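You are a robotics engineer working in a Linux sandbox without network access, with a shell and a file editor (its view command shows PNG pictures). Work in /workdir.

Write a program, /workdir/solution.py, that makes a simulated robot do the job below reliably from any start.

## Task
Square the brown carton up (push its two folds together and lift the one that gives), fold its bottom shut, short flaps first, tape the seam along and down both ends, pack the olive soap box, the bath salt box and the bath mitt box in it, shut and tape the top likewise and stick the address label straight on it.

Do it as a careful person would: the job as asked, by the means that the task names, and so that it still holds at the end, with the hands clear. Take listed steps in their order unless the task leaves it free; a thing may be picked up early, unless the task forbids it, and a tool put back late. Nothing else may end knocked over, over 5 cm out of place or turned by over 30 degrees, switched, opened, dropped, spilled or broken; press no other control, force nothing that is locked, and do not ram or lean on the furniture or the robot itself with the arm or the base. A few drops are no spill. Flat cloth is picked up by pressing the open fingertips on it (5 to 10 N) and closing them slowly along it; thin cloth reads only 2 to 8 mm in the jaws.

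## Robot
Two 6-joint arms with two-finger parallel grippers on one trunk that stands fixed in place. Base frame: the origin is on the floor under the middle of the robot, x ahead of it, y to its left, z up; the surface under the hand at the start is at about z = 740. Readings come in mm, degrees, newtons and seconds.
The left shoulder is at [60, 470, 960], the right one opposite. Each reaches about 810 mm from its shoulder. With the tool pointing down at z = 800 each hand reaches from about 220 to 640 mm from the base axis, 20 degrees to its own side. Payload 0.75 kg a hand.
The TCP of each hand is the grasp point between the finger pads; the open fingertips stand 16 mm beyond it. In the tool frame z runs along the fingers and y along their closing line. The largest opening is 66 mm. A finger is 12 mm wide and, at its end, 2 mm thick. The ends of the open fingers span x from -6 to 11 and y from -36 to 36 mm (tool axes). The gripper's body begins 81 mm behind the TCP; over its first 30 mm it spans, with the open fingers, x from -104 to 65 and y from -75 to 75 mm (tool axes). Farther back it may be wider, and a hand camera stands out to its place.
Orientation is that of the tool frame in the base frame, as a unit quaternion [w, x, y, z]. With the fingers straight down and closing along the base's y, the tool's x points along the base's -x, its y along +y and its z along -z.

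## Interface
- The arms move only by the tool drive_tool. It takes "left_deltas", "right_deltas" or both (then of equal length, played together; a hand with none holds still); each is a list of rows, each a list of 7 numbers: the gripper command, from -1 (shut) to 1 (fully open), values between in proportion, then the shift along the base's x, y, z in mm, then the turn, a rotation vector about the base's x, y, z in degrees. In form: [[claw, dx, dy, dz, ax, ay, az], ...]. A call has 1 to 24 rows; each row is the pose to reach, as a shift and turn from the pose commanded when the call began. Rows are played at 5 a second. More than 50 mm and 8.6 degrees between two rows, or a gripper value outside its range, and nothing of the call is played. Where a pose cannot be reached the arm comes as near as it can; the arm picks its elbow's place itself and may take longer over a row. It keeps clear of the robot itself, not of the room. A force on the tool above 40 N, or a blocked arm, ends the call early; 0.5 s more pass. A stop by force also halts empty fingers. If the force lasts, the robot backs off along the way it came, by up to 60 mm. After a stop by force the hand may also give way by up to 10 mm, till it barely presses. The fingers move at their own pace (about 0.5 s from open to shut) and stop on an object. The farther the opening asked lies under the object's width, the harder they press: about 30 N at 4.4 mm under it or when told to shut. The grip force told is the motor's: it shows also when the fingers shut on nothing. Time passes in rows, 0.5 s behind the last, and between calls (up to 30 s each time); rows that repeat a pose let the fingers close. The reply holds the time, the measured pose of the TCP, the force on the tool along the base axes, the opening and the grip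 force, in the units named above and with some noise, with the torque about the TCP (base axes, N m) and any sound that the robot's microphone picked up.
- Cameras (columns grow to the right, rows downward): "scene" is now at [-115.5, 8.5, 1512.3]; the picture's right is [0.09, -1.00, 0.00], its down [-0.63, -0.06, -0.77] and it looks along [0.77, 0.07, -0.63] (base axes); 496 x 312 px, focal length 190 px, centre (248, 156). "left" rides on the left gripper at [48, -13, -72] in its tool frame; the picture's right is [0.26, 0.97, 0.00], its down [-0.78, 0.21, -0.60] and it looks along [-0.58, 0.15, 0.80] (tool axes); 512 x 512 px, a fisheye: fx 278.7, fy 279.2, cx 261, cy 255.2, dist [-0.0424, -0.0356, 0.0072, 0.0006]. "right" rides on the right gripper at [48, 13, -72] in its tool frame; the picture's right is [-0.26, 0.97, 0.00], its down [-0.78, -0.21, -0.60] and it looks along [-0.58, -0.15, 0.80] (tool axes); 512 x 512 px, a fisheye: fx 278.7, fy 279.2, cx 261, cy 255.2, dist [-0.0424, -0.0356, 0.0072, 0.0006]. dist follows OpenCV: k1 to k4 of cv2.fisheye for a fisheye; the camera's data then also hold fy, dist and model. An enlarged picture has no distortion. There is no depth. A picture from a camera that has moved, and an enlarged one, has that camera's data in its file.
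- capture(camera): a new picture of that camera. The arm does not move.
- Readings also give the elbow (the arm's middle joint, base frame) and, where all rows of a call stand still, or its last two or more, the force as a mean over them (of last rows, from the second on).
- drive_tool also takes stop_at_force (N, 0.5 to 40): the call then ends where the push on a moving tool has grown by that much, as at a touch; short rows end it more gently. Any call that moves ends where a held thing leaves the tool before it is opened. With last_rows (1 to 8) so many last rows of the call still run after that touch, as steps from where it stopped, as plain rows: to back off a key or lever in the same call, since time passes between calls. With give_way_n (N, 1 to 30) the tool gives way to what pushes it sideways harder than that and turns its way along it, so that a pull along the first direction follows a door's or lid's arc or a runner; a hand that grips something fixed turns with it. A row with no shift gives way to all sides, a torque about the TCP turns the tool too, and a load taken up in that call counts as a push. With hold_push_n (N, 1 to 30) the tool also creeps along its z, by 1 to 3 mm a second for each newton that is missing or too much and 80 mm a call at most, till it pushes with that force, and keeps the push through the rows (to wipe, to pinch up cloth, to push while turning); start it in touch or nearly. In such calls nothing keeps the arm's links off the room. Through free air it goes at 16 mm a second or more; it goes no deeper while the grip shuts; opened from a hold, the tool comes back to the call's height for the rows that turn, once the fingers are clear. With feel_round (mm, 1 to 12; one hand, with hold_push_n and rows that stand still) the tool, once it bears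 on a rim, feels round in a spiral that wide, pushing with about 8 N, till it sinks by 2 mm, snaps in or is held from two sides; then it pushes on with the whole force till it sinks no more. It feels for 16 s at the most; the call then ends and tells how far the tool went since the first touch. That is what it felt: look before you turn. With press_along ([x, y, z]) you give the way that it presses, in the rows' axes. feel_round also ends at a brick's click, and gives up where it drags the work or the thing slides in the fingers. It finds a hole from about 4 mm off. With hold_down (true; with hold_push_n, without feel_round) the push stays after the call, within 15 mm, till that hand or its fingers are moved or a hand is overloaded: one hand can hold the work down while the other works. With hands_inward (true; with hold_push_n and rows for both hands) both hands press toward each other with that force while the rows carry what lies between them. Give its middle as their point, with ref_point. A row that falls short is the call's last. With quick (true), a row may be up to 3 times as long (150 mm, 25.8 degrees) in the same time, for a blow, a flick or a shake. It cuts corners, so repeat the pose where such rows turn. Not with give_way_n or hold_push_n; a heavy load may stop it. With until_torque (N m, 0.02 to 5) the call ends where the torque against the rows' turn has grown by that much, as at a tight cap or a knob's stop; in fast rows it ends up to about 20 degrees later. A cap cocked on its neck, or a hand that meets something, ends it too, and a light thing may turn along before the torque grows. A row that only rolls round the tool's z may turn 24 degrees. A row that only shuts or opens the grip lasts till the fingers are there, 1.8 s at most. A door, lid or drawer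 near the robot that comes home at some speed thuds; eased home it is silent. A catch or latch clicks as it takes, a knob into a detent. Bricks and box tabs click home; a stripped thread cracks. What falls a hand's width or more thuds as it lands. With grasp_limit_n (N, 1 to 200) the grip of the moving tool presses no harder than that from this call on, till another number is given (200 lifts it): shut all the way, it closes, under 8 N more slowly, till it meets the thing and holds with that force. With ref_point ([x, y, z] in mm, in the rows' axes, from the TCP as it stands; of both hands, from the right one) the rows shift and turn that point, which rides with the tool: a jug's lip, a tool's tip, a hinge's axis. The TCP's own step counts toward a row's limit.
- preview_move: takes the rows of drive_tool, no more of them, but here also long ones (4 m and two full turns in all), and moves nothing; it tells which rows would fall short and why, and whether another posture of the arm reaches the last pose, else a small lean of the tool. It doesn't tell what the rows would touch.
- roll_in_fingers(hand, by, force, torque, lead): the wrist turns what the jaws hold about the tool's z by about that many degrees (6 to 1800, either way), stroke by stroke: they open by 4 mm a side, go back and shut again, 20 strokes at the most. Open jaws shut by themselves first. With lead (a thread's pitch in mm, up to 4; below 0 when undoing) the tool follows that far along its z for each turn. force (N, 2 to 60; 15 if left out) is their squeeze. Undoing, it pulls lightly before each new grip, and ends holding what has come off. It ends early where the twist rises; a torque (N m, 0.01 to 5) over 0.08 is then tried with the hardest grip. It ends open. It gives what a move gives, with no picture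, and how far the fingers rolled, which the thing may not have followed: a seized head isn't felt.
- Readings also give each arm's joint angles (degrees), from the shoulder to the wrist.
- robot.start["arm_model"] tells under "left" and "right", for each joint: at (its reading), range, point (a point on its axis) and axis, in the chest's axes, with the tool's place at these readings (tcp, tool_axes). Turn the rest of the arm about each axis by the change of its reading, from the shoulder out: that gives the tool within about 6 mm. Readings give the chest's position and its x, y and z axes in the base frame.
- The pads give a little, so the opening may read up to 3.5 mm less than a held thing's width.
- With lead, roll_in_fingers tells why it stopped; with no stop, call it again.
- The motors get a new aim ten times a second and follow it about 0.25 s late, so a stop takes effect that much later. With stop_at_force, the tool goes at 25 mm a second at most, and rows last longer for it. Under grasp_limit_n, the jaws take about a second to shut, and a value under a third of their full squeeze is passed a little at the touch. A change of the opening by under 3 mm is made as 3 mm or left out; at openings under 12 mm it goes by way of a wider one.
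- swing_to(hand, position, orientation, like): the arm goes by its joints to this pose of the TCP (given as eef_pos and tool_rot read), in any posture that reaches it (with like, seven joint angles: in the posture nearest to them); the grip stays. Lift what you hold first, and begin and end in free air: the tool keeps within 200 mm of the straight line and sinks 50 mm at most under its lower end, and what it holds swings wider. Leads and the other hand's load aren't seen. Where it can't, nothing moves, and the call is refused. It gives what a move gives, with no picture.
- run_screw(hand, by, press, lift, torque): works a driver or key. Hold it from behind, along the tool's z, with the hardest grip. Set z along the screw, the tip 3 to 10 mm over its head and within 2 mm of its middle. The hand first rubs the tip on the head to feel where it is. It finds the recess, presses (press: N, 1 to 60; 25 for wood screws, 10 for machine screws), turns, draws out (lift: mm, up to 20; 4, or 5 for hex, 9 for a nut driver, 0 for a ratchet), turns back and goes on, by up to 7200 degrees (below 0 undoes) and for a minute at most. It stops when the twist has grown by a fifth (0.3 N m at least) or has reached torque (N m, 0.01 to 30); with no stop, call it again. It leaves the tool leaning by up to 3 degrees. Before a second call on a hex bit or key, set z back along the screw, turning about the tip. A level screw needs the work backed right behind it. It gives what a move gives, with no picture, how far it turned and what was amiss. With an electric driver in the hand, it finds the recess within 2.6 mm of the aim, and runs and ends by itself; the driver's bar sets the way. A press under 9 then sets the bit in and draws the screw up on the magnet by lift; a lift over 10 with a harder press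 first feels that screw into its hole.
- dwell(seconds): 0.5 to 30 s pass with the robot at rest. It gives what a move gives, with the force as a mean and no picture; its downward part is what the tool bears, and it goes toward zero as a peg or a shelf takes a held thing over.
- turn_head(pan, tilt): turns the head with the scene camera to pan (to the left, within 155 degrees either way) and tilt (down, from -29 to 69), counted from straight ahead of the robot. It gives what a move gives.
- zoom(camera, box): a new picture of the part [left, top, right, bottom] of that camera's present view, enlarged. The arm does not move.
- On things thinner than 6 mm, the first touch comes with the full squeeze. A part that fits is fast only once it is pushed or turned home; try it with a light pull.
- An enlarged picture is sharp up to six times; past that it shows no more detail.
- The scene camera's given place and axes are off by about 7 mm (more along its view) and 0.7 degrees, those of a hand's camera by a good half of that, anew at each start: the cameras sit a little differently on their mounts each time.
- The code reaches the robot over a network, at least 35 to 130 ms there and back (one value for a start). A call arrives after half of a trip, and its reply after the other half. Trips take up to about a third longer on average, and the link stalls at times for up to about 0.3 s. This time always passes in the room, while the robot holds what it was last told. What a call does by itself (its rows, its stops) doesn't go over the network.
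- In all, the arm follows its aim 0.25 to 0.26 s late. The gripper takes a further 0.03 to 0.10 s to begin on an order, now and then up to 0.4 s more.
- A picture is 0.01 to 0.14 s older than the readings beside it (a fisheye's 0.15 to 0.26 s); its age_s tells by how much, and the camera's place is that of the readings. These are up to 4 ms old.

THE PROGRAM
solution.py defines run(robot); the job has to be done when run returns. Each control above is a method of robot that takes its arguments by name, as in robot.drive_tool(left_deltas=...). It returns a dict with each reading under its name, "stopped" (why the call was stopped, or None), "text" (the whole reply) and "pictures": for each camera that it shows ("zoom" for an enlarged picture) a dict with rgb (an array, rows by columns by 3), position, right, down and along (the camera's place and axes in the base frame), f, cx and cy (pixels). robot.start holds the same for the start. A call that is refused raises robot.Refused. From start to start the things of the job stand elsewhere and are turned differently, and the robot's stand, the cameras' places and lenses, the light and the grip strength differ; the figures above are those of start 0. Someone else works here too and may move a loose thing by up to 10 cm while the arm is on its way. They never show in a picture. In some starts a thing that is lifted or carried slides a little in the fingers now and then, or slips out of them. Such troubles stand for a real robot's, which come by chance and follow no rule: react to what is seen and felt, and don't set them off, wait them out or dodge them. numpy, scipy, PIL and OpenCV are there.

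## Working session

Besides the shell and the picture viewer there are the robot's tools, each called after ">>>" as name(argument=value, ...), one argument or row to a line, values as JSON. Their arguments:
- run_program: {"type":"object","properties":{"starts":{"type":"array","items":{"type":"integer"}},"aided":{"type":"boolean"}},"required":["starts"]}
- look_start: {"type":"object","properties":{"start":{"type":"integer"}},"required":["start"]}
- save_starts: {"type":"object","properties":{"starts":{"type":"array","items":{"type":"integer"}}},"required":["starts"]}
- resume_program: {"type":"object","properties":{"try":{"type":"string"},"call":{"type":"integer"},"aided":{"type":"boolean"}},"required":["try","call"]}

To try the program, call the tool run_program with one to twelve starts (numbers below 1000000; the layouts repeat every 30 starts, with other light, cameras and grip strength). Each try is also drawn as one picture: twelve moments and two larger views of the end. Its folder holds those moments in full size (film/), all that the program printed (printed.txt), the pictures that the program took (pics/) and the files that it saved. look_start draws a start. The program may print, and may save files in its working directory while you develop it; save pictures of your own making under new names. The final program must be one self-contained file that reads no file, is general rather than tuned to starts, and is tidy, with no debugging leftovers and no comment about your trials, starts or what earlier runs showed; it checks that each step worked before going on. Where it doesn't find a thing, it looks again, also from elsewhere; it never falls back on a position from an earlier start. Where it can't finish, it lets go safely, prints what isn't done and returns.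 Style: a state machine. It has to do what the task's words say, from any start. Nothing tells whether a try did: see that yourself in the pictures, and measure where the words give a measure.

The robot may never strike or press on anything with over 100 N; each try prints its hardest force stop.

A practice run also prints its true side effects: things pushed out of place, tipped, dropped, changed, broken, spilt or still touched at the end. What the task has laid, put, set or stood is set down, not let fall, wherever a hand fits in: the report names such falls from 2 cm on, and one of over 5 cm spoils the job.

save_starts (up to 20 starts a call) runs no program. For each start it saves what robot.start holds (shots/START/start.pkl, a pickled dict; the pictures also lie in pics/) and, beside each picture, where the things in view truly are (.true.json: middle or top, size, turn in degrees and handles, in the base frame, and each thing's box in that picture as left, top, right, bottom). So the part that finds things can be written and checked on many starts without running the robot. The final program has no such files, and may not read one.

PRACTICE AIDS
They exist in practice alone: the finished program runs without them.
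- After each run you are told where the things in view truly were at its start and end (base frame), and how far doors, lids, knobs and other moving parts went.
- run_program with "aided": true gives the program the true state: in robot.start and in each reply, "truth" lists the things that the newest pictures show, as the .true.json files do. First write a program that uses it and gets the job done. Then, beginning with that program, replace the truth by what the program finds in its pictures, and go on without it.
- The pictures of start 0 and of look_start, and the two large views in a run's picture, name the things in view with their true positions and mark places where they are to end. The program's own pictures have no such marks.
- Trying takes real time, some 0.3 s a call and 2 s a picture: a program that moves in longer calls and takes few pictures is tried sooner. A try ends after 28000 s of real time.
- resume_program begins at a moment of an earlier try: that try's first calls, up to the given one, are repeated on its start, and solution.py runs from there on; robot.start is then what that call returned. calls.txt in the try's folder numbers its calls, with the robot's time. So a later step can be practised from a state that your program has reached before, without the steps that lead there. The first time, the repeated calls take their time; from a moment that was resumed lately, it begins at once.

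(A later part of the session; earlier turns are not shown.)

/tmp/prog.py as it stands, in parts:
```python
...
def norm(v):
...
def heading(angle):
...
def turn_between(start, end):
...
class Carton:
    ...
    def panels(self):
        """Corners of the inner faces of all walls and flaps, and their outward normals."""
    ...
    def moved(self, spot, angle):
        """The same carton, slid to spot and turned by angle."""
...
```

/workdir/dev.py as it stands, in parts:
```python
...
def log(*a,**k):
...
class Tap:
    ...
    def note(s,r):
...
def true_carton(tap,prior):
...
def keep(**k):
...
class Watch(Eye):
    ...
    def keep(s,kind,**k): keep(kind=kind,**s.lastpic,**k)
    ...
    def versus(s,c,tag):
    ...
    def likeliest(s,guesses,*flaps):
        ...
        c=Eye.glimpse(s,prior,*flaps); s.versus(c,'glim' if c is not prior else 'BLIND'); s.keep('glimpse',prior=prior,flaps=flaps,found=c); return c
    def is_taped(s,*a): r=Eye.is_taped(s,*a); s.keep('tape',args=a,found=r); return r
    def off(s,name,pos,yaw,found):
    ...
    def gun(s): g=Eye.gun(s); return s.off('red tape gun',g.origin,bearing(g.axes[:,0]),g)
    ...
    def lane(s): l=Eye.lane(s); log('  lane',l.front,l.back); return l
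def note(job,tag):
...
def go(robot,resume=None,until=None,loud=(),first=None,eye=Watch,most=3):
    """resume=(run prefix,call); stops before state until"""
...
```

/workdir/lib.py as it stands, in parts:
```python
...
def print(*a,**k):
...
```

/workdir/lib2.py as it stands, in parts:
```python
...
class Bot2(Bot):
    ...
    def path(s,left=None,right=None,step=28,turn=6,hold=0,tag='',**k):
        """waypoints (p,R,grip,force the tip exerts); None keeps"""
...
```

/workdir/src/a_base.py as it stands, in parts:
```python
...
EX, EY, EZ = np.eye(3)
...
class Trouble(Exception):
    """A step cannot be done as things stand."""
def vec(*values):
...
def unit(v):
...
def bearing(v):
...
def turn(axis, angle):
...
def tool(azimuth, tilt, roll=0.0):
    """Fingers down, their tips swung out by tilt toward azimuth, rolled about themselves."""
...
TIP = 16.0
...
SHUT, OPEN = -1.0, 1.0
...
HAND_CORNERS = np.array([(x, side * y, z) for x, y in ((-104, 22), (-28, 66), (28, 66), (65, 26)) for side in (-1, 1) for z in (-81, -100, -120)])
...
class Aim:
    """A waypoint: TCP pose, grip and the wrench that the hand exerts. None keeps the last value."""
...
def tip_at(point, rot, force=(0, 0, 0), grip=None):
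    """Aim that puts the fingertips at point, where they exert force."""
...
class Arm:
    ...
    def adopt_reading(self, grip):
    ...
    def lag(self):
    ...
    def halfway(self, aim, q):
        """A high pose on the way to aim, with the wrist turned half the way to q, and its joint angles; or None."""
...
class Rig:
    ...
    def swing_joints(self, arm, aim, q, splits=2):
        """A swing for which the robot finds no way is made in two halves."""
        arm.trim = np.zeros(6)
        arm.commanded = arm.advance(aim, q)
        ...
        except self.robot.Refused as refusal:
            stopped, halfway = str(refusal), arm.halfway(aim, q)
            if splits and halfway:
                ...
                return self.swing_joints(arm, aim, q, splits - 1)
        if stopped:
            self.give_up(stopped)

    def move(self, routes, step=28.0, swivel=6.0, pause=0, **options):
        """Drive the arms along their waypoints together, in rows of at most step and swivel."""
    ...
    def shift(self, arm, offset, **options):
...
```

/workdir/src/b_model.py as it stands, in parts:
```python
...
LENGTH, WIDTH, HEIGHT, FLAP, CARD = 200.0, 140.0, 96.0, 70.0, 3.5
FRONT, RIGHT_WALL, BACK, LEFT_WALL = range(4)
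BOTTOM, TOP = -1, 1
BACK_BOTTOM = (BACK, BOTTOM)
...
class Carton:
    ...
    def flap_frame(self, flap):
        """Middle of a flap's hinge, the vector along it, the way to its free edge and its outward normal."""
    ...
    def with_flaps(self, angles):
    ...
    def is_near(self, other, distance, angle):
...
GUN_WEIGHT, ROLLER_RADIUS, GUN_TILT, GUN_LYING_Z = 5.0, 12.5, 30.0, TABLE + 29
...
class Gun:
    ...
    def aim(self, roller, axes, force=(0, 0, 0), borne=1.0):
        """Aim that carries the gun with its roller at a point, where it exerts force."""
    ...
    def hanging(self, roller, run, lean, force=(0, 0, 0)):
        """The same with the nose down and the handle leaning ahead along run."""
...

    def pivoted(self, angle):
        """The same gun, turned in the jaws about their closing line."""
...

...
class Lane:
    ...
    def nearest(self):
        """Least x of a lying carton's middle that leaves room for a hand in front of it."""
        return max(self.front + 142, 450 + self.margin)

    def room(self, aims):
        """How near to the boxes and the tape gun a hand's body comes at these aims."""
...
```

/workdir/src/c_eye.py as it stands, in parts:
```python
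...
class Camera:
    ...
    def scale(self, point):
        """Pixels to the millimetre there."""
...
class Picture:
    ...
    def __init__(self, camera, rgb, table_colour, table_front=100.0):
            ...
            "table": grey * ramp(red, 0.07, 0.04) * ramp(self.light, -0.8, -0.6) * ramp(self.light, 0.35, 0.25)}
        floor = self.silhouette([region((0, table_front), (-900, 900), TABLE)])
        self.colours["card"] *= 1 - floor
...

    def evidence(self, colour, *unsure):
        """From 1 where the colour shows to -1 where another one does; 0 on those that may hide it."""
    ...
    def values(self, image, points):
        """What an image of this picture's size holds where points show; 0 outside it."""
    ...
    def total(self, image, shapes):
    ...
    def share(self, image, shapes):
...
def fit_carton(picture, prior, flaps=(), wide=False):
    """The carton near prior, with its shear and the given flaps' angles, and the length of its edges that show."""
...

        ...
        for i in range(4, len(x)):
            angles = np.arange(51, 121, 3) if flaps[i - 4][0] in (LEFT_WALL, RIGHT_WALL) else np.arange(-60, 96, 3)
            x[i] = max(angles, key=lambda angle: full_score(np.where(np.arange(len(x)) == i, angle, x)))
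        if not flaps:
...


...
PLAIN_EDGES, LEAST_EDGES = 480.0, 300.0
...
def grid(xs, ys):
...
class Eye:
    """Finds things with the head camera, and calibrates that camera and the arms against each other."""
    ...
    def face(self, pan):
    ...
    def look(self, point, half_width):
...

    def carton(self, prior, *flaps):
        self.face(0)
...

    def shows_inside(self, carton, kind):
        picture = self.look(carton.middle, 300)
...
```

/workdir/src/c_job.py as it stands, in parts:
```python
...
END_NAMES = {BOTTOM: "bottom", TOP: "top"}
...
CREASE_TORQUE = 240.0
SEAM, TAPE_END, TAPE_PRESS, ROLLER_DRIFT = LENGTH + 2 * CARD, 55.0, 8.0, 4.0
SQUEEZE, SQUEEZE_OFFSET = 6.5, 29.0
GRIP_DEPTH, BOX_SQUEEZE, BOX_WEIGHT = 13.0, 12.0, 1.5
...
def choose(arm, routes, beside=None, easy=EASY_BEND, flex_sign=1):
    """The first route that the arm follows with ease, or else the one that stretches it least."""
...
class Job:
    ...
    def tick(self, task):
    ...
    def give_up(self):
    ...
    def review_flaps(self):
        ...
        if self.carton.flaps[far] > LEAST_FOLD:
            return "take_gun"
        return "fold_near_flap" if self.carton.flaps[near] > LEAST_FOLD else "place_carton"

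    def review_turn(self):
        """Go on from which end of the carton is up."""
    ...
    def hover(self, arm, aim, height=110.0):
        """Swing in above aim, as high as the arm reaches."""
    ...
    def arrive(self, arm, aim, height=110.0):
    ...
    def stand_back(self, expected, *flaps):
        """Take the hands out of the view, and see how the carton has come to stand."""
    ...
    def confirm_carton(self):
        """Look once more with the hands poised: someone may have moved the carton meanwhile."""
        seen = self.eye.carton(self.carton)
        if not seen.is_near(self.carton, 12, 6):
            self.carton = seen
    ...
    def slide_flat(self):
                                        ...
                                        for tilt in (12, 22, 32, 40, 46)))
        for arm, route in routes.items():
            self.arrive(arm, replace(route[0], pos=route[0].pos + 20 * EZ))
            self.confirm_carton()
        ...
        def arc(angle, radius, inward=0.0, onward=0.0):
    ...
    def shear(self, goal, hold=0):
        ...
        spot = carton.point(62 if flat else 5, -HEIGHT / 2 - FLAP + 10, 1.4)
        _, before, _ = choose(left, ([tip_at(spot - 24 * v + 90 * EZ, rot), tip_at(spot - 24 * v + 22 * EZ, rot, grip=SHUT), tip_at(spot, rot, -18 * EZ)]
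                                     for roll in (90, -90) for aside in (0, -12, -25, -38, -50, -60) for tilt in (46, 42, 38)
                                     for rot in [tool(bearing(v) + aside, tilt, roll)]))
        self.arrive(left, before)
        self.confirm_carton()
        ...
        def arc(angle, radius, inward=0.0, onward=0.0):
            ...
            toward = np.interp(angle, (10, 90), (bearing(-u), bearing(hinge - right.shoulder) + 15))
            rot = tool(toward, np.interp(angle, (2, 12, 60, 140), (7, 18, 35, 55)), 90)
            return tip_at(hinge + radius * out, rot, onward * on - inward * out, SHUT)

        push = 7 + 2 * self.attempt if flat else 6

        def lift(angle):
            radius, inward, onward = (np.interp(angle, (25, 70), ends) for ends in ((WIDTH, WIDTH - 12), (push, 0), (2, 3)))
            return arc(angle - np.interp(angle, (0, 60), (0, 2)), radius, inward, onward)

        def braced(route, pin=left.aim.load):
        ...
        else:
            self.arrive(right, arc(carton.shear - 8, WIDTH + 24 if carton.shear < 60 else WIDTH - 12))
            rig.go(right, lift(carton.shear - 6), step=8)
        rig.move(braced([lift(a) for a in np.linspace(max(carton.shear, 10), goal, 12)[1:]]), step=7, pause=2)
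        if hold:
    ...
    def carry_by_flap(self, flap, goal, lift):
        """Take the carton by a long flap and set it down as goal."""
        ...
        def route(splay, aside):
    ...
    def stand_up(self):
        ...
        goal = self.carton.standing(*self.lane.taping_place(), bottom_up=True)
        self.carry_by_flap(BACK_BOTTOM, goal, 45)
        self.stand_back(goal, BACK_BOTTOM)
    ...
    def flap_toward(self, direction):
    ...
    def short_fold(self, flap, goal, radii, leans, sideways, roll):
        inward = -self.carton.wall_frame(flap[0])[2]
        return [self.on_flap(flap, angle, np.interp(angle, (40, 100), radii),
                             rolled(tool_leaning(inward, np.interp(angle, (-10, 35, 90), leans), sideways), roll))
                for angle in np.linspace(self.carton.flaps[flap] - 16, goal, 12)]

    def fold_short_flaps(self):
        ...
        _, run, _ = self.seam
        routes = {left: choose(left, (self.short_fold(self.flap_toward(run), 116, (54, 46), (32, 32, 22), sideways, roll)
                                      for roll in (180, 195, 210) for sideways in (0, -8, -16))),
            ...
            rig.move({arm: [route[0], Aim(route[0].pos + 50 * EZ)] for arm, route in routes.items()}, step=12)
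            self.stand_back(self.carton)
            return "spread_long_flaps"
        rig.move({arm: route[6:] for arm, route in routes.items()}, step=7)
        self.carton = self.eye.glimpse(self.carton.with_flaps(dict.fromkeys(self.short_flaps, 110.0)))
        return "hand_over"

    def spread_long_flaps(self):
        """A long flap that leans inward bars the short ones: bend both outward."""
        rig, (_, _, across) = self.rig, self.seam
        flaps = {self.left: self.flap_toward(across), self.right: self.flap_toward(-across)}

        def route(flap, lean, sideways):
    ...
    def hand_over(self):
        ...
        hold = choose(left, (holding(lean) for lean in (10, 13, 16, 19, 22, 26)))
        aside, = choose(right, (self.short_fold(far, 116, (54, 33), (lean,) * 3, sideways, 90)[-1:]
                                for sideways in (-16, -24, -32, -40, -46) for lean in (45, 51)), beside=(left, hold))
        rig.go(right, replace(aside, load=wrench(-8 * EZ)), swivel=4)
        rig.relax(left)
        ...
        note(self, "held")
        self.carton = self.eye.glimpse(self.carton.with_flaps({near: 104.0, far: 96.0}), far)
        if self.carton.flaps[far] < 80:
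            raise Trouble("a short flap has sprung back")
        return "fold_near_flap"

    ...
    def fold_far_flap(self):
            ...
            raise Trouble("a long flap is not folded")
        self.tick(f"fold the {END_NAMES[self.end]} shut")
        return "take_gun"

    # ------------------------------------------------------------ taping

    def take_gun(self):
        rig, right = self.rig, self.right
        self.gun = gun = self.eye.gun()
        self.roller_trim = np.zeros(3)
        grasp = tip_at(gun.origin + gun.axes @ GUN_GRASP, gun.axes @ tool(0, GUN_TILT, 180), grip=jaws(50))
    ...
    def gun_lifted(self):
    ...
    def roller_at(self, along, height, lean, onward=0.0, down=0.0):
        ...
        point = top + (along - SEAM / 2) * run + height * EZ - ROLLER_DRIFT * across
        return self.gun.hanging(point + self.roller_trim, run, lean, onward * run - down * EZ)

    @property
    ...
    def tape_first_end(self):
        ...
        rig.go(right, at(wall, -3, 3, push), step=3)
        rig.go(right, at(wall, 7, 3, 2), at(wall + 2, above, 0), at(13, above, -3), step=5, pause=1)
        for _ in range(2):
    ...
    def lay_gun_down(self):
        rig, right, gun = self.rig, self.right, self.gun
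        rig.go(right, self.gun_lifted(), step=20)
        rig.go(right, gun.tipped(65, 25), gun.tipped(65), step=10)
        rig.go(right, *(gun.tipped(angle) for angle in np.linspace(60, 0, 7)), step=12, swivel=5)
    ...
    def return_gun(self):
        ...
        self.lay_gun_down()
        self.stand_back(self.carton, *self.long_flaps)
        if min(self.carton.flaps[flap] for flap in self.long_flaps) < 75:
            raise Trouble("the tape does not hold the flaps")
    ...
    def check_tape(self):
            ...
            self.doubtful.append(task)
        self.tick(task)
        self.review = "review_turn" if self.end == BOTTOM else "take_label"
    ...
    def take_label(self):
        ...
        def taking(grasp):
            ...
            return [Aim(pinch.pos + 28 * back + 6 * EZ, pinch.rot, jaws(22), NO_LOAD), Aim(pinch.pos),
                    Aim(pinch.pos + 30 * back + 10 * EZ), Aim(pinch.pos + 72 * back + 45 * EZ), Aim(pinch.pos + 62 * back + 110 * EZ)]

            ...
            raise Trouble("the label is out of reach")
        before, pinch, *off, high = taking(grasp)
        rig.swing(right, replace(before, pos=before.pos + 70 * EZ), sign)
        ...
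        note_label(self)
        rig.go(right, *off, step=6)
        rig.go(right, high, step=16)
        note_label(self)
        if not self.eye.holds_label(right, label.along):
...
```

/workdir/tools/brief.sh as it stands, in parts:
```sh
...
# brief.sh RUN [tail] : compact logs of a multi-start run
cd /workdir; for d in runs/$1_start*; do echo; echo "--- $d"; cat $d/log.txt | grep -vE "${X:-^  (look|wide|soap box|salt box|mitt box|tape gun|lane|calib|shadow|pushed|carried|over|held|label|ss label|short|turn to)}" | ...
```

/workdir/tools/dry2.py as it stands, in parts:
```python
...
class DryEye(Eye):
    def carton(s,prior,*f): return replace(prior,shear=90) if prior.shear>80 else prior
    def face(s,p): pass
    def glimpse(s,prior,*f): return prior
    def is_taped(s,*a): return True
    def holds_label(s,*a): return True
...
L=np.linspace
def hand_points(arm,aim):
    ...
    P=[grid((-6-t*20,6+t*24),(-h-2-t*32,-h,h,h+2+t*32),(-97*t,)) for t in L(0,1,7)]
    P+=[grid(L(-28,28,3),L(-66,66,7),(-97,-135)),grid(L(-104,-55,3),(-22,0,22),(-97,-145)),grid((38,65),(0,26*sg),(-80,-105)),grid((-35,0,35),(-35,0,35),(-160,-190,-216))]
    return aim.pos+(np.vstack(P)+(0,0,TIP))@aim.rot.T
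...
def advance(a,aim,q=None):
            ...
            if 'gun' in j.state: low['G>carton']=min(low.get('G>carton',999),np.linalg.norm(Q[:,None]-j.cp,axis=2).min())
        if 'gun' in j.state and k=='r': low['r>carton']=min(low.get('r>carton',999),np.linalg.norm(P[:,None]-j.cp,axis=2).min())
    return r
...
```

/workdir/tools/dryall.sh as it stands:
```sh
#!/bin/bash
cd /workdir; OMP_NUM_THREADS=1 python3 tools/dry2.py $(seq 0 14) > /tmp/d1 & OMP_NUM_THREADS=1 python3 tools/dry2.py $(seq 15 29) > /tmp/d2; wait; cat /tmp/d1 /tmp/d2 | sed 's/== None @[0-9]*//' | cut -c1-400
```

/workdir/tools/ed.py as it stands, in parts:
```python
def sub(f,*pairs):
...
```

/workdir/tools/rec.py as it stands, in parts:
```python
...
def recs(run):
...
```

```bash
cd /workdir && sed -i 's/region((0, table_front), (-900, 900), TABLE)/region((0, table_front + 10), (-900, 900), TABLE)/' src/c_eye.py && cat > /tmp/t2.py <<'EOF'
import sys; sys.path.insert(0,'/workdir/tools')
from rec import *
import os
class T: pass
def truth(r,c):
    t=T(); t.n=r['call']; t.truth={x['name']:x for x in r['truth']}; return true_carton(t,c)
def states(run): return sorted((int(l.split('@')[1]),l.split()[1]) for l in open(f'/workdir/runs/{run}/log.txt') if l.startswith('== '))
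def bare(p,c):
    ev=p.evidence("card","dark","green","pink","blue","red"); f,n=c.panels(); s=np.hstack([f,f+CARD*n[:,None]])
    return p.total(ev,s)/p.camera.scale(c.middle)**2, p.share(np.maximum(-ev,0),s)
rng=np.random.default_rng(0); out=[]
for run in sys.argv[1:]:
    S=states(run)
    for r in recs(run):
        if r['kind']!='carton' or r['flaps']: continue
        st=[s for c,s in S if c<r['call']][-1]; nxt=[c for c,s in S if c>=r['call']]
        if nxt and nxt[0]==r['call'] and r['found'] is not None and not 'recover' in [s for c,s in S if c==r['call']]: continue
        pr=r['prior']; p=pic(r); a,ea=fit_carton(p,pr); t=truth(r,pr)
        row=dict(run=run,call=r['call'],st=st,d=norm(a.middle-pr.middle),ang=norm(turn_between(a.axes,pr.axes)),e=ea,gain=bare(p,a)[0]-bare(p,pr)[0],bare=bare(p,pr)[1],true=norm((t.middle-pr.middle)[:2]) if t.seen>2 else -1,mv=[])
        for dist in (25,50,100):
            q=pr.moved(pr.middle+dist*heading(rng.uniform(0,360)),rng.uniform(-10,10)); b,eb=fit_carton(p,q)
            row['mv'].append((dist,norm(b.middle-q.middle),eb,bare(p,b)[0]-bare(p,q)[0],bare(p,q)[1]))
        out.append(row)
pickle.dump(out,open(f'/tmp/conf_{sys.argv[1]}.pkl','wb'))
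EOF
export OMP_NUM_THREADS=1; time (python3 /tmp/t2.py 080_start1 080_start12 080_start2 080_start40 & python3 /tmp/t2.py 080_start54 080_start59 080_start7 080_start9; wait)
python3 - <<'EOF'
import pickle,numpy as np
R=pickle.load(open('/tmp/conf_080_start1.pkl','rb'))+pickle.load(open('/tmp/conf_080_start54.pkl','rb'))
print(len(R))
for r in R:
    if r['d']>8 or r['ang']>4 or r['e']<400 or r['bare']>0.05: print(r['run'],r['call'],r['st'],*[f"{k}={r[k]:.{2 if k=='bare' else 0}f}" for k in('d','ang','e','gain','bare','true')])
for k in('d','e','gain','bare'): print(k,np.round(np.percentile([r[k] for r in R],[0,5,50,95,100]),2))
for i in range(3):
    M=np.array([r['mv'][i] for r in R]); print(M[0,0],*[np.round(np.percentile(M[:,j],[0,2,10,50]),2) for j in (1,2,3,4)])
EOF
```

```text
128
080_start1 251 hold_flaps d=1 ang=0 e=541 gain=30 bare=0.06 true=4
080_start1 404 review_packing d=64 ang=11 e=809 gain=11203 bare=0.01 true=-1
080_start1 421 place_carton d=62 ang=12 e=635 gain=8357 bare=0.02 true=57
080_start12 275 hold_flaps d=0 ang=0 e=480 gain=42 bare=0.08 true=0
080_start12 506 hold_flaps d=0 ang=0 e=534 gain=-126 bare=0.05 true=1
080_start12 549 hold_flaps d=0 ang=1 e=556 gain=-46 bare=0.05 true=1
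080_start12 614 hold_flaps d=0 ang=0 e=667 gain=11 bare=0.05 true=3
080_start12 657 hold_flaps d=1 ang=0 e=674 gain=-3 bare=0.06 true=3
080_start40 276 hold_flaps d=1 ang=0 e=480 gain=-101 bare=0.06 true=6
080_start54 240 place_carton d=10 ang=1 e=695 gain=1023 bare=0.04 true=15
080_start54 240 place_carton d=10 ang=1 e=695 gain=1023 bare=0.04 true=15
080_start54 262 place_carton d=7 ang=8 e=455 gain=1882 bare=0.05 true=18
080_start54 262 place_carton d=7 ang=8 e=455 gain=1882 bare=0.05 true=18
080_start59 261 place_carton d=1 ang=0 e=553 gain=177 bare=0.06 true=5
080_start59 326 hold_flaps d=0 ang=0 e=490 gain=0 bare=0.07 true=4
080_start59 555 hold_flaps d=1 ang=0 e=492 gain=107 bare=0.08 true=4
080_start59 620 hold_flaps d=1 ang=0 e=494 gain=20 bare=0.07 true=3
080_start59 688 hold_flaps d=1 ang=0 e=509 gain=-115 bare=0.08 true=4
080_start59 754 hold_flaps d=0 ang=0 e=523 gain=0 bare=0.08 true=4
080_start7 230 place_carton d=11 ang=0 e=694 gain=1763 bare=0.06 true=9
080_start7 284 hold_flaps d=1 ang=0 e=597 gain=-2 bare=0.07 true=3
080_start7 351 hold_flaps d=1 ang=1 e=672 gain=-220 bare=0.07 true=2
080_start7 587 hold_flaps d=1 ang=0 e=500 gain=53 bare=0.07 true=2
080_start9 202 place_carton d=2 ang=0 e=393 gain=75 bare=0.08 true=5
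080_start9 262 hold_flaps d=1 ang=0 e=434 gain=-107 bare=0.09 true=1
080_start9 499 hold_flaps d=0 ang=0 e=439 gain=-16 bare=0.07 true=1
080_start9 587 smooth_label d=0 ang=0 e=549 gain=0 bare=0.13 true=-1
d [ 0.    0.    0.75  6.2  63.91]
e [392.91 463.69 681.77 858.68 927.75]
gain [ -512.24  -156.07     0.     824.03 11202.53]
bare [0.01 0.01 0.02 0.08 0.13]
25.0 [12.9  15.65 22.35 24.95] [290.25 384.52 463.67 656.13] [1424.57 3466.64 4966.61 7847.61] [0.02 0.03 0.05 0.09]
50.0 [35.45 43.08 47.78 49.86] [278.66 330.88 458.54 670.13] [ 6318.25  6787.12 10653.88 16196.96] [0.01 0.06 0.1  0.15]
100.0 [23.96 59.93 94.8  99.95] [-204.93   56.88  380.87  633.48] [ 2546.51 13217.96 21297.38 32540.51] [0.02 0.05 0.12 0.25]
real	0m25.907s
user	0m44.286s
sys	0m0.576s
```

```bash
cd /workdir && for s in 1 9 12 59 7 40; do echo "-- $s"; grep -E "^  (roller|tape |miss|sunk|pivot)|SNAP|snap|== (take_gun|turn_over)|!!" runs/080_start$s/log.txt | grep -v "tape gun" | sed -E 's/true-believed in gun axes//; s/ u,w,z//; s/([0-9]\.[0-9])[0-9]{3,}/\1/g; s/drive R p.*(snap|SNAP).*/SNAP/' | cut -c1-120 | awk '/roller/{printf "%s;", $0; next} /^==/{printf "\n%s", $0; next} /^  (miss|sunk|pivot)/{printf "%s;", $0; next} {printf " %s", $0}' | sed -E 's/  +/ /g; s/roller//g; s/ lean / L/g; s/ rips / r/g; s/ tilt / t/g; s/ w2[0-9]\.[0-9]//g' | cut -c1-520; echo; done
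```

```text
-- 1

== take_gun @231 [245] (-56,-2,25) L5 r0 (-3,-3,1) t92; pivot -1; miss [-1.4 -3. 2.8]; miss [ 1.2 -0.4 1.2]; sunk -4.3; [263] (82,-7,17) L-8 r6 (2,-4,-2) t94; [272] (208,-8,14) L-9 r10 (3,-6,-2) t92; [285] (193,3,-33) L72 r11 (-1,-12,3) t93; [286] SNAP !! return gun: the tape does not hold the flaps
== take_gun @303 [316] (-57,-3,29) L5 r11 (-3,-4,1) t92; pivot -1; miss [ 2.4 -2.4 -0.7]; sunk -4.1; [333] (84,-5,16) L-8 r16 (1,-6,1) t91; [343] (206,-6,16) L-9 r19 (2,-6,1) t90; [353] (207,2,-38) L70 r21 (-1,-13,4) t93; [355] SNAP tape [65, 64, 65, 69, 65, 65, 64, 63, 64, 67, 64, 63, 68, 70, 68, 78]
== turn_over @369 !! place carton: the carton is not where it was !! review packing: the carton is not to be seen !! fold near flap: the long flap is caught on a short one !! review flaps: the carton is not to be seen !! review flaps: the carton is not to be seen

-- 9

== take_gun @243 [256] (-56,-2,27) L4 r0 (-3,-2,-3) t90; pivot -1; miss [ 0.5 -2.2 1.2]; sunk -2.9; [272] (83,-5,15) L-8 r5 (1,-4,-2) t90; [280] (205,-6,16) L-9 r9 (3,-5,-1) t90; [290] (214,3,-40) L69 r11 (2,-14,2) t92; [292] SNAP tape [64, 62, 63, 64, 64, 64, 65, 66, 64, 64, 63, 64, 63, 66, 61, 57]
== turn_over @306
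== take_gun @481 [493] (-55,-3,32) L5 r11 (-3,-2,-3) t91; pivot 0; [505] SNAP miss [ 4.3 -3.7 4.5]; miss [-0.2 -0.5 0.2]; sunk -4.0; [511] (81,-4,17) L-8 r18 (1,-2,-3) t92; [519] (207,-11,12) L-8 r22 (2,-3,-1) t90; [527] SNAP [529] (205,5,-31) L69 r25 (0,-15,6) t92; [530] SNAP tape [65, 64, 64, 63, 63, 61, 61, 64, 59, 58, 59, 56, 57, 18, 18, 16]

-- 12

== take_gun @228 [241] (-58,-3,25) L5 r0 (-8,0,-29) t85; pivot 10;
== take_gun @256 [269] (-57,-4,27) L5 r0 (-3,0,-1) t91; pivot -1; miss [3.7 0. 4.9]; miss [-1. -1.9 -2.6]; sunk -3.5; [287] (80,-4,16) L-7 r5 (0,-1,-3) t93; [295] (200,-3,16) L-8 r9 (0,-1,-3) t93; [305] (207,1,-39) L71 r11 (-2,-9,-1) t93; [307] SNAP tape [65, 68, 65, 65, 66, 68, 68, 64, 65, 65, 65, 63, 64, 43, 39, 40]
== turn_over @321
== take_gun @489 [502] (-56,-2,27) L5 r11 (-2,0,-1) t91; pivot -2; [512] SNAP miss [ 2.5 -0.3 5.6]; miss [-1.1 1.1 -0.6]; sunk 16.3;!! tape first end: the  has not come onto the flaps; [520] SNAP
== take_gun @533 [545] (-56,0,30) L5 r15 (-2,0,-1) t92; pivot -2; [555] SNAP miss [ 3.4 -1.3 5.2]; miss [-0.4 0.3 -1.2]; sunk -4.7; [561] (79,-5,17) L-7 r22 (1,0,-4) t94; [570] (196,-4,17) L-8 r27 (1,-1,-4) t93; [578] SNAP [580] (201,1,-33) L69 r30 (-2,-14,4) t92; [581] SNAP tape [66, 67, 66, 65, 64, 64, 62, 65, 62, 62, 62, 61, 58, 11, 10, 7]
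== take_gun @596 [609] (-55,-2,30) L5 r30 (-3,1,-1) t92; pivot -2; [620] SNAP miss [ 3.1 -3.4 5.1]; miss [-0.5 0.3 0.1]; sunk 15.4;!! tape first end: the  has not come onto the flaps; [628] SNAP
== take_gun @641 [653] (-56,-1,31) L5 r35 (-3,1,-1) t92; pivot -2; [663] SNAP miss [ 3.7 -2.2 4.7]; miss [-2.3 2.6 -0.6]; sunk -3.9; [669] (79,-6,17) L-7 r42 (1,0,-5) t95; [678] (196,-5,17) L-8 r46 (1,-1,-5) t95; [686] SNAP [688] (204,-1,-39) L68 r49 (2,-13,-2) t95; [689] SNAP tape [66, 65, 66, 65, 66, 65, 65, 63, 63, 62, 61, 61, 58, 12, 14, 11]
== take_gun @704 [716] (-55,-1,30) L5 r49 (-3,2,-1) t92; pivot -2; !! Not done: tape the top, stick the label on

-- 59
 !! square: a move was stopped (stopped in row 22 (right hand): the arm was blocked (hand on something outside); the comm !! fold near flap: the long flap has not come down
== take_gun @308 [320] (-56,-1,31) L5 r0 (-2,-4,1) t93; pivot -1; miss [ 0.3 -3.4 -1.3]; sunk -2.8; [336] (86,-6,14) L-8 r6 (1,-8,-1) t94; [343] (202,-7,12) L-8 r10 (0,-7,-1) t93; [353] (197,1,-35) L70 r11 (-2,-14,3) t97; [354] SNAP tape [64, 60, 63, 61, 61, 63, 63, 65, 63, 62, 64, 63, 60, 38, 37, 35]
== turn_over @369
== take_gun @536 [551] (-61,-2,29) L5 r11 (-2,-3,0) t94; pivot 1; [561] SNAP miss [ 4.7 -2. 5.4]; miss [-3.3 2.1 -1. ]; sunk -4.6; [568] (83,-6,16) L-8 r15 (2,-7,-4) t98; [574] SNAP [576] (153,0,18) L-1 r15 (-5,2,-1) t96; [584] SNAP [586] (198,6,-28) L69 r18 (-3,-15,10) t96; [587] SNAP !! return gun: the tape does not hold the flaps
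== take_gun @604 [616] (-58,-2,31) L5 r18 (-2,-3,1) t93; pivot 0; [626] SNAP miss [ 4.6 -1.5 4.7]; miss [-0.6 1.6 -2. ]; sunk -4.9; [632] (82,-6,16) L-8 r22 (3,-6,-3) t97; [639] SNAP [641] (147,-3,18) L-1 r22 (-3,0,-3) t98; [649] SNAP [651] (200,1,-33) L68 r25 (-2,-13,5) t96; [652] SNAP !! return gun: the tape does not hold the flaps
== take_gun @669 [683] (-60,-4,30) L5 r25 (-3,-3,1) t94; pivot 1; [695] SNAP miss [ 2.2 -1.2 5.2]; miss [-0.2 1.1 1.9]; sunk -4.5; [701] (83,-5,16) L-8 r29 (1,-5,-3) t97; [707] SNAP [709] (207,-13,8) L-7 r29 (1,-6,-4) t95; [719] (193,2,-28) L70 r31 (-3,-17,6) t95; [720] SNAP !! return gun: the tape does not hold the flaps
== take_gun @737 [749] (-57,-2,29) L5 r31 (-3,-4,1) t93; pivot 0; [760] SNAP miss [0.8 0.1 5.6]; miss [1.4 0. 0.9]; sunk -5.8; [766] (82,-5,17) L-7 r35 (3,-7,-4) t98; [771] drive L p(388,78,865) e[-4.4 2.2 -7.5] F(-8,4,2) w66.1 heard: snap [775] (150,-1,19) L-1 r35 (-3,0,-3) t98; [782] SNAP [785] (198,5,-25) L70 r38 (-3,-16,10) t96; [786] SNAP !! return gun: the tape does not hold the flaps

-- 7
 !! fold near flap: the long flap is caught on a short one
== take_gun @268 [280] (-55,-1,30) L5 r0 (-4,2,1) t91; pivot -2; miss [-0.8 -1.2 2.2]; sunk -2.1; [298] (81,-6,13) L-7 r6 (1,-1,0) t92; [307] (206,-7,10) L-8 r10 (1,-1,-1) t91; [317] (198,4,-32) L71 r11 (5,-12,4) t95; [318] SNAP !! return gun: the tape does not hold the flaps
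== take_gun @335 [347] (-58,-2,31) L5 r11 (-3,2,1) t92; pivot -2; miss [ 0.9 -3.4 -1.3]; sunk -2.8; [361] (84,-6,14) L-7 r17 (0,-1,2) t90; [368] (201,-8,13) L-8 r21 (0,-1,1) t90; [378] (196,2,-34) L70 r22 (3,-16,7) t95; [379] SNAP tape [64, 65, 63, 64, 64, 64, 65, 61, 64, 59, 62, 62, 58, 51, 52, 52]
== turn_over @394
== take_gun @570 [582] (-58,-2,27) L5 r22 (-3,2,-1) t92; pivot -1; [593] SNAP miss [ 2.9 -2.9 5.9]; miss [-0.8 1.7 0.8]; sunk -4.0; [599] (81,-6,16) L-8 r29 (1,0,-3) t95; [608] (204,-13,10) L-7 r33 (1,-1,-1) t92; [615] SNAP [618] (192,3,-32) L69 r35 (4,-17,7) t95; [619] SNAP tape [64, 65, 62, 64, 64, 64, 62, 63, 61, 61, 57, 57, 57, 19, 18, 18] !! lay label: a move was stopped (it found no way there; nothing moved) !! recover: a move was stopped (it found no way there; nothing moved) !! recover: a move was stopped (

-- 40

== take_gun @259 [272] (-61,-3,29) L5 r0 (-4,-2,2) t93; pivot -1; miss [-0.1 -0.2 3.5]; sunk -3.7; [286] SNAP [287] (80,-4,16) L-7 r4 (2,-5,-1) t95; [294] (206,-7,13) L-8 r8 (2,-6,1) t91; [304] (197,4,-35) L71 r9 (-1,-20,7) t96; [306] SNAP !! return gun: the tape does not hold the flaps !! fold far flap: a long flap is not folded !! fold far flap: a long flap is not folded !! place carton: the flap is not between the fingers !! place carton: the flap is not between the fingers !! hand over: a short flap has sprung 
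```

```bash
cd /workdir && grep -h "pushed" runs/080_*/log.txt | sed -E 's/.*(th=[0-9]+).*/\1/' | tr '\n' ' '; echo; for s in 1 9 12 54 59 2 7 40; do grep -A12 "== square" runs/080_start$s/log.txt | grep -E "look" | sed -E 's/.*(th=[0-9]+).*/\1/' | tr '\n' ' '; echo -n "| "; done; echo; grep -h "  tape gun" runs/080_start12/log.txt | awk 'NR%2==1' | cut -c1-60; grep -h "  short" runs/080_*/log.txt | sed -E 's/([0-9]\.[0-9])[0-9]+/\1/g' | tr '\n' ';'
```

```text
th=100 th=135 th=98 th=135 th=96 th=98 th=135 th=97 th=135 th=98 th=135 th=99 th=135 th=98 th=135 
th=30 th=89 th=91 th=90 th=90 | th=43 th=88 th=86 th=89 th=88 | th=30 th=90 th=90 th=90 th=90 | th=30 th=90 th=90 th=89 th=89 | th=30 th=38 th=38 th=87 th=86 th=91 th=90 | | th=41 th=92 th=92 th=88 th=89 | th=30 th=94 th=96 th=92 th=92 th=92 | 
  tape gun[51] (453,-283) -7 None
  tape gun[235] (452,-283) -7 err(6,0) -0
  tape gun[263] (460,-267) -6 err(6,0) -0
  tape gun[496] (462,-266) -6 err(6,1) -0
  tape gun[539] (466,-268) -4 err(6,-2) 2
  tape gun[603] (467,-268) -4 err(6,-2) 3
  tape gun[647] (470,-266) -5 err(6,-1) 3
  tape gun[710] (475,-269) -6 err(6,-2) 3
  short 4.0 2.0;  short 5.0 2.0;  short 4.9 2.1;  short 4.2 2.6;  short 3.8 2.0;  short -1.3 -0.3;  short 3.7 1.6;  short 2.7 1.9;  short -1.0 0.4;  short 1.7 2.8;  short 2.0 1.6;  short -4.1 0.6;  short 5.0 1.6;  short 2.1 2.1;  short 7.5 0.5;
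```

```bash
cd /workdir && cat > /tmp/e2.py <<'EOF'
import sys; sys.path.insert(0,'/workdir/tools')
from ed import sub
sub('src/c_eye.py',
('''            angles = np.arange(51, 121, 3) if flaps[i - 4][0] in (LEFT_WALL, RIGHT_WALL) else np.arange(-60, 96, 3)
''','''            angles = [angle for angle in range(-60, 96, 3) if abs(angle - rest[i - 4]) <= 48]
'''),
(('    def carton(self, prior, *flaps):','    def is_taped('),'''    def nearest(self, prior, *flaps):
        self.face(0)
        return fit_carton(self.look(prior.middle, 300), prior, flaps)

    def carton(self, prior, *flaps):
        carton, edges = self.nearest(prior, *flaps)
        return carton if edges > PLAIN_EDGES and norm(carton.middle - prior.middle) < 40 else self.likeliest([prior], *flaps)

    def glimpse(self, prior, *flaps):
        """The carton while the hands hide much of it; prior, if too little of it shows."""
        carton, edges = self.nearest(prior, *flaps)
        print("  glimpse", round(edges))
        return carton if edges > LEAST_EDGES and carton.is_near(prior, 35, 14) else prior

'''),
(('    def is_taped(','    def shows_inside('),'''    def is_taped(self, top, run, across):
        """Whether the seam, and the wall under its last end, are warmer in colour than the card on either side."""
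        seam = top + np.arange(-90, 91, 15)[:, None] * run
        wall = top + SEAM / 2 * run - vec(12, 22, 32)[:, None] * EZ
        picture = self.look(top, 260)
        points = np.vstack([seam, wall])[:, None] + vec(-12, 12, -48, -40, 40, 48)[:, None] * across
        warmth = picture.values(cv2.GaussianBlur(picture.warmth, (0, 0), 1), points)
        contrast = warmth[:, :2].min(axis=1) - np.median(warmth[:, 2:], axis=1)
        print("  tape", np.round(100 * contrast).astype(int).tolist())
        return contrast[:len(seam)].min() > 0.2 and contrast[len(seam):].min() > 0.04

'''),
)
sub('src/b_model.py',
('FRONT, RIGHT_WALL, BACK, LEFT_WALL = range(4)\n','SEAM = LENGTH + 2 * CARD\nFRONT, RIGHT_WALL, BACK, LEFT_WALL = range(4)\n'),
('return max(self.front + 142, 450 + self.margin)','return max(self.front + 142, 456 + self.margin)'),
('''    def pivoted(self, angle):''','''    def banked(self, aim, run, angle):
        """The same aim, turned about the grasp so that the roller swings to the left of run."""
        return replace(aim, rot=turn(run, angle) @ aim.rot)

    def pivoted(self, angle):''') if 0 else ('    def pivoted(self, angle):','    def pivoted(self, angle):'),
)
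sub('src/a_base.py',
('''        """A swing for which the robot finds no way is made in two halves."""
''','''        """A swing for which the robot finds no way is begun from higher up, and made in two halves."""
'''),
(('            stopped, halfway = str(refusal)','        if stopped:\n            self.give_up(stopped)'),'''            stopped = str(refusal)
            if splits:
                arm.adopt_reading(aim.grip)
                with suppress(Trouble):
                    self.shift(arm, 40 * EZ + 60 * (arm.joints[2] > 135) * unit((arm.pos - arm.shoulder) * (1, 1, 0)))
                if halfway := arm.halfway(aim, q):
                    self.swing_joints(arm, *halfway, splits - 1)
                return self.swing_joints(arm, aim, q, splits - 1)
'''),
)
sub('src/c_job.py',
('SEAM, TAPE_END, TAPE_PRESS, ROLLER_DRIFT = LENGTH + 2 * CARD, 55.0, 8.0, 4.0\n',
 '''TAPE_END, TAPE_PRESS, ROLLER_DRIFT = 55.0, 8.0, 4.0
# The wrist gives under the gun and lets the roller swing toward the far flap, so the gun is banked against that.
GUN_BANK, BANK_CHANGES = {BOTTOM: 1.5, TOP: 3.0}, (0.0, 2.5, -2.5, 0.0)
'''),
('''        seen = self.eye.carton(self.carton)
        if not seen''','''        seen, _ = self.eye.nearest(self.carton)
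        if not seen'''),
('''    def review_turn(self):''','''    def review_taping(self):
        """Go on from where the carton stands, be its flaps down or sprung up."""
        self.carton = self.eye.likeliest([self.carton.with_flaps(dict.fromkeys(self.long_flaps, angle)) for angle in (50.0, 90.0)])
        return "take_gun"

    def review_turn(self):'''),
('''        self.tick(f"fold the {END_NAMES[self.end]} shut")
        return "take_gun"''','''        return "take_gun"'''),
('''        self.gun = gun = self.eye.gun()
        self.roller_trim''','''        self.tick(f"fold the {END_NAMES[self.end]} shut")
        self.review = "review_taping"
        self.gun = gun = self.eye.gun()
        if norm(gun.origin - self.lane.gun.origin) > 40:
            self.lane.gun = gun
        self.roller_trim'''),
('''        rig, right, gun = self.rig, self.right, self.gun
        rig.go(right, self.gun_lifted(), step=20)
''','''        """Where it lay at first."""
        rig, right = self.rig, self.right
        self.gun = gun = replace(self.gun, origin=self.lane.gun.origin, axes=self.lane.gun.axes)
        rig.go(right, self.gun_lifted(), step=20)
'''),
(('        self.stand_back(self.carton, *self.long_flaps)\n        if min(self.carton.flaps[flap] for flap in self.long_flaps) < 75','        self.tick(task)'),
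'''        self.stand_back(self.carton)
        return "check_tape"

    def check_tape(self):
        """The seam and the near end are judged by sight; the far end, which is hidden, was judged by ear."""
        task = f"tape the {END_NAMES[self.end]}"
        if not self.eye.is_taped(*self.seam):
            if self.attempt < 4:
                return "review_taping"
            self.doubtful.append(task)
'''),
('''        return self.gun.hanging(point + self.roller_trim, run, lean, onward * run - down * EZ)
''','''        aim = self.gun.hanging(point + self.roller_trim, run, lean, onward * run - down * EZ)
        bank = GUN_BANK[self.end] + BANK_CHANGES[self.tries["check_tape", len(self.to_do)]]
        return replace(aim, rot=turn(run, bank) @ aim.rot)
'''),
(('        rig.go(right, at(wall, 7, 3, 2), at(wall + 2','        sunk = '),'''        landing = 16 + 4 * min(self.attempt, 3)
        rig.go(right, at(wall, 7, 3, 2), at(wall + 2, above, 0), at(landing, above, -3), step=5, pause=1)
        for _ in range(2):
            miss = self.roller_lag - self.roller_trim
            print("  miss", miss)
            if norm(miss) < 4:
                break
            self.roller_trim = np.clip(self.roller_trim + miss, -15, 15)
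            rig.go(right, at(landing, above, -3), pause=1)
        rig.go(right, at(landing, ROLLER_RADIUS, -3), at(landing, ROLLER_RADIUS, -3, 1.5, TAPE_PRESS), step=4.5, pause=2)
        print("  landed", (self.roller_lag - self.roller_trim) @ self.seam[1], rig.rips)
'''),
('self.carry_by_flap(BACK_BOTTOM, goal, 45)','self.carry_by_flap(BACK_BOTTOM, goal, 70)'),
('Aim(pinch.pos + 62 * back + 110 * EZ)]','Aim(pinch.pos + 55 * back + 100 * EZ), Aim(pinch.pos + 150 * EZ)]'),
('''        before, pinch, *off, high = taking(grasp)''','''        before, pinch, *off = taking(grasp)'''),
('''        rig.go(right, *off, step=6)
        rig.go(right, high, step=16)
''','''        rig.go(right, *off[:2], step=6)
        rig.go(right, *off[2:], step=16)
'''),
# shear
(('        _, before, _ = choose(left, ([tip_at(spot - 24','        self.arrive(left, before)'),
'''        pins = [tool(bearing(v) + aside, tilt, roll) for roll in (90, -90) for aside in (0, -12, -25, -38, -50, -60) for tilt in (46, 43, 40)]
        pins.sort(key=lambda rot: max(((HAND_CORNERS - TIP * EZ) @ rot.T @ v).max(), -16))
        _, before, _ = choose(left, ([tip_at(spot - 24 * v + 90 * EZ, rot), tip_at(spot - 24 * v + 22 * EZ, rot, grip=SHUT), tip_at(spot, rot, -18 * EZ)]
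                                     for rot in pins), easy=45)
        print("  pin", round(spot[0]), round(((HAND_CORNERS - TIP * EZ) @ before.rot.T @ v).max()))
'''),
('''            rot = tool(toward, np.interp(angle, (2, 12, 60, 140), (7, 18, 35, 55)), 90)
''','''            rot = tool(toward, np.interp(angle, (2, 12, 60, 140), (7, 18, 35, 55) if flat else (42, 42, 42, 55)), 90)
'''),
('''        push = 7 + 2 * self.attempt if flat else 6

        def lift(angle):
''','''        push = 7 + 2 * self.attempt

        def lift(angle):
            if not flat:
                return arc(angle - np.interp(angle, (50, 80), (5, 2)), WIDTH - 12, np.interp(angle, (25, 70), (2, 0)), 3)
'''),
('''            self.arrive(right, arc(carton.shear - 8, WIDTH + 24 if carton.shear < 60 else WIDTH - 12))
            rig.go(right, lift(carton.shear - 6), step=8)
''','''            self.arrive(right, arc(carton.shear - 12, WIDTH + 24 if carton.shear < 60 else WIDTH - 12))
            rig.go(right, arc(carton.shear - 11, WIDTH - 12), step=8)
'''),
# short flaps
('''np.interp(angle, (40, 100), radii)''','''np.interp(angle, (30, 80), radii)'''),
('np.linspace(self.carton.flaps[flap] - 16, goal, 12)','np.linspace(-16, goal, 12)'),
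(('        routes = {left: choose(left, (self.short_fold(','        for arm, route in routes.items():\n            self.hover(arm, route[0], 70)'),
'''        pushes = (self.short_fold(self.flap_toward(-run), 108, (54, 31), leans, sideways, 90)
                  for sideways in range(0, -34, -3) for leans in ((42, 56, 60), (30, 50, 60), (22, 44, 56)))
        routes = {left: choose(left, (self.short_fold(self.flap_toward(run), 116, (54, 46), (32, 32, 22), sideways, roll)
                                      for roll in (180, 195, 210) for sideways in (0, -8, -16))),
                  right: choose(right, (route for route in pushes if self.lane.room(route) > 8), easy=48)}
'''),
('''        rig.move({arm: route[6:] for arm, route in routes.items()}, step=7)
''','''        rig.move({arm: route[6:] for arm, route in routes.items()}, step=7)
        print("  shortz", right.lag[2], left.lag[2])
        note(self, "shorts")
        if right.lag[2] < -20:
            raise Trouble("a short flap has not come down")
'''),
('''        aside, = choose(right, (self.short_fold(far, 116, (54, 33), (lean,) * 3, sideways, 90)[-1:]
                                for sideways in (-16, -24, -32, -40, -46) for lean in (45, 51)), beside=(left, hold))
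''','''        asides = (self.short_fold(far, 108, (54, 31), (lean,) * 3, sideways, 90)[-1:] for sideways in (-8, -16, -24, -32, -40) for lean in (60, 55))
        aside, = choose(right, (route for route in asides if self.lane.room(route) > 8), beside=(left, hold), easy=48)
'''),
('''96.0}), far)
        if self.carton.flaps[far] < 80:
            raise Trouble("a short flap has sprung back")
''','''96.0}))
'''),
)
sub('dev.py',
("    def is_taped(s,*a)","""    def nearest(s,prior,*flaps):
        r=Eye.nearest(s,prior,*flaps)
        if sys._getframe(1).f_code.co_name=='confirm_carton': s.versus(r[0],'conf'); s.keep('confirm',prior=prior,found=r[0])
        return r
    def is_taped(s,*a)"""))
sub('tools/dry2.py',
("    def face(s,p): pass\n","    def face(s,p): pass\n    def nearest(s,prior,*f): return prior,999\n"),
("        if 'gun' in j.state and k=='r'","""        if j.state in('fold_short_flaps','hand_over'):
            for fl in j.long_flaps:
                h,al,o,n=j.carton.with_flaps({fl:min(j.carton.flaps[fl],0)}).flap_frame(fl); Q=np.abs((P-h-35*o-CARD/2*n)@np.array([unit(al),o,n]).T)-(100,35,CARD/2)
                low[k+'>long']=min(low.get(k+'>long',999),np.min(np.linalg.norm(np.maximum(Q,0),axis=1)+np.minimum(Q.max(1),0)))
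        if 'gun' in j.state and k=='r'"""),
("P+=[grid(L(-28,28,3),L(-66,66,7),(-97,-135))","P+=[grid(L(-28,28,5),L(-66,66,13),(-97,-116,-135))"))
sub('tools/brief.sh',("(look|wide|","(look|conf|wide|"))
EOF
python3 /tmp/e2.py && time OFF=1 tools/dryall.sh
```

```text
0 == recover @299  raise_flap r>table6;  fold_short_flaps l>long5 r47;  hand_over l>long5;  fold_near_flap Srh>C(26@4)0;  fold_short_flaps l>long5;  hand over: the work is out of the right arm's reach;  hand_over r38 l>long-1;
1   fold_short_flaps l>long5 r47;  hand_over l>long5;  fold_short_flaps l>long5;  hand_over r46 l>long-1;
2   fold_short_flaps l>long5 r45;  hand_over l>long5;  fold_short_flaps l>long5;  hand_over l>long-1;
3   fold_short_flaps l>long5 r45;  hand_over l>long5;  fold_short_flaps l>long5;  hand_over l>long-1;
4 == recover @288  fold_short_flaps l>long5 r46;  hand_over l>long5;  fold short flaps: the work is out of the right arm's reach;
5 == recover @39  slide_flat C>leaf-4;  slide_flat C>leaf-4;  raise flap: the work is out of the left arm's reach;  raise_flap C>leaf-4;
6   fold_short_flaps l>long5 r45;  hand_over l>long5;  take_gun gap1;  return_gun gap1;  fold_short_flaps l>long5;  hand_over l>long-1;  take_gun gap1;  return_gun gap1;
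7 == recover @278  fold_short_flaps l>long5;  hand_over l>long5;  take_gun r>carton4;  return_gun r>carton5;  fold short flaps: the work is out of the right arm's reach;
8   open_carton l41;  square l33;  fold_short_flaps l>long5;  hand_over l>long5;  take_gun G>feed4;  return_gun G>feed4;  fold_short_flaps l>long5;  hand_over r47 l>long-1;  take_gun G>feed4;  return_gun G>feed4;
9   square l43;  fold_short_flaps l>long5 r46;  hand_over r43 l>long5;  fold_short_flaps l>long5;  hand_over l>long-1;
10   fold_short_flaps l>long5 r48;  hand_over l>long5;  fold_near_flap Srh>C(26@4)0;  fold_short_flaps l>long5 r48;  hand_over r37 l>long-1;
11   fold_short_flaps l>long5 r45;  hand_over l>long5;  fold_short_flaps l>long5;  hand_over l>long-1;
12   fold_short_flaps l>long5 r46;  hand_over l>long5;  turn_over l>mitt4;  fold_short_flaps l>long2;  hand_over l>long-1;
13   fold_short_flaps l>long5 r45;  hand_over l>long5;  fold_short_flaps l>long5;  hand_over l>long-1;
14 == recover @68  open carton: the left arm cannot reach [309.  59. 858.];
15   fold_short_flaps l>long5 r45;  hand_over l>long5;  fold_short_flaps l>long5;  hand_over l>long-1;
16   fold_short_flaps l>long5 r45;  hand_over l>long5;  fold_short_flaps l>long5;  hand_over l>long-1;
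17   fold_short_flaps l>long5;  hand_over l>long5;  fold_short_flaps l>long5;  hand_over l>long-1;
18   fold_short_flaps l>long5 r45;  hand_over l>long5;  turn_over r>gun3;  fold_short_flaps l>long5;  hand_over r39 l>long-1;
19   fold_short_flaps l>long5 r45;  hand_over l>long5;  fold_short_flaps l>long2;  hand_over l>long-1;
20   fold_short_flaps l>long5 r45;  hand_over l>long5;  fold_short_flaps l>long5;  hand_over l>long-1;
21 == recover @289  raise_flap r>table6;  fold_short_flaps l>long5 r47;  hand_over l>long5;  fold_near_flap Srh>C(29@4)0;  tape_last_end r52;  turn_over r>gun3;  fold short flaps: the work is out of the right arm's reach;
22   fold_short_flaps l>long5 r47;  hand_over r46 l>long5;  fold_short_flaps l>long2 r46;  hand_over r39 l>long-1;
23   fold_short_flaps l>long5 r45;  hand_over l>long5;  fold_short_flaps l>long2;  hand_over l>long-1;
24 == recover @280  fold_short_flaps l>long5 r>long2;  hand_over r>long3 l>long5;  fold_near_flap Srh>C(15@16)0;  take_gun r52;  tape_last_end r52;  cut_tape r52;  fold short flaps: the work is out of the right arm's reach;
25   open_carton l43;  fold_short_flaps l>long5;  hand_over r44 l>long5;  fold_short_flaps l>long5;  hand_over l>long-1;
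26   fold_short_flaps l>long5 r47;  hand_over l>long5;  fold_short_flaps l>long5;  hand_over l>long-1;
27 == recover @279  fold_short_flaps l>long5 r48 r>long2;  hand_over r>long3 l>long5;  fold_near_flap Srh>C(15@16)0;  take_gun r51;  tape_first_end r54;  tape_last_end r52;  cut_tape r51;  return_gun r55;  fold short flaps: the work is out of the right arm's reach;
28   fold_short_flaps l>long5 r45;  hand_over l>long5;  fold_short_flaps l>long5;  hand_over l>long-1;
29   fold_short_flaps l>long5 r45;  hand_over l>long5;  fold_short_flaps l>long5;  hand_over l>long-1;
real	5m32.980s
user	7m58.714s
sys	1m28.436s
```

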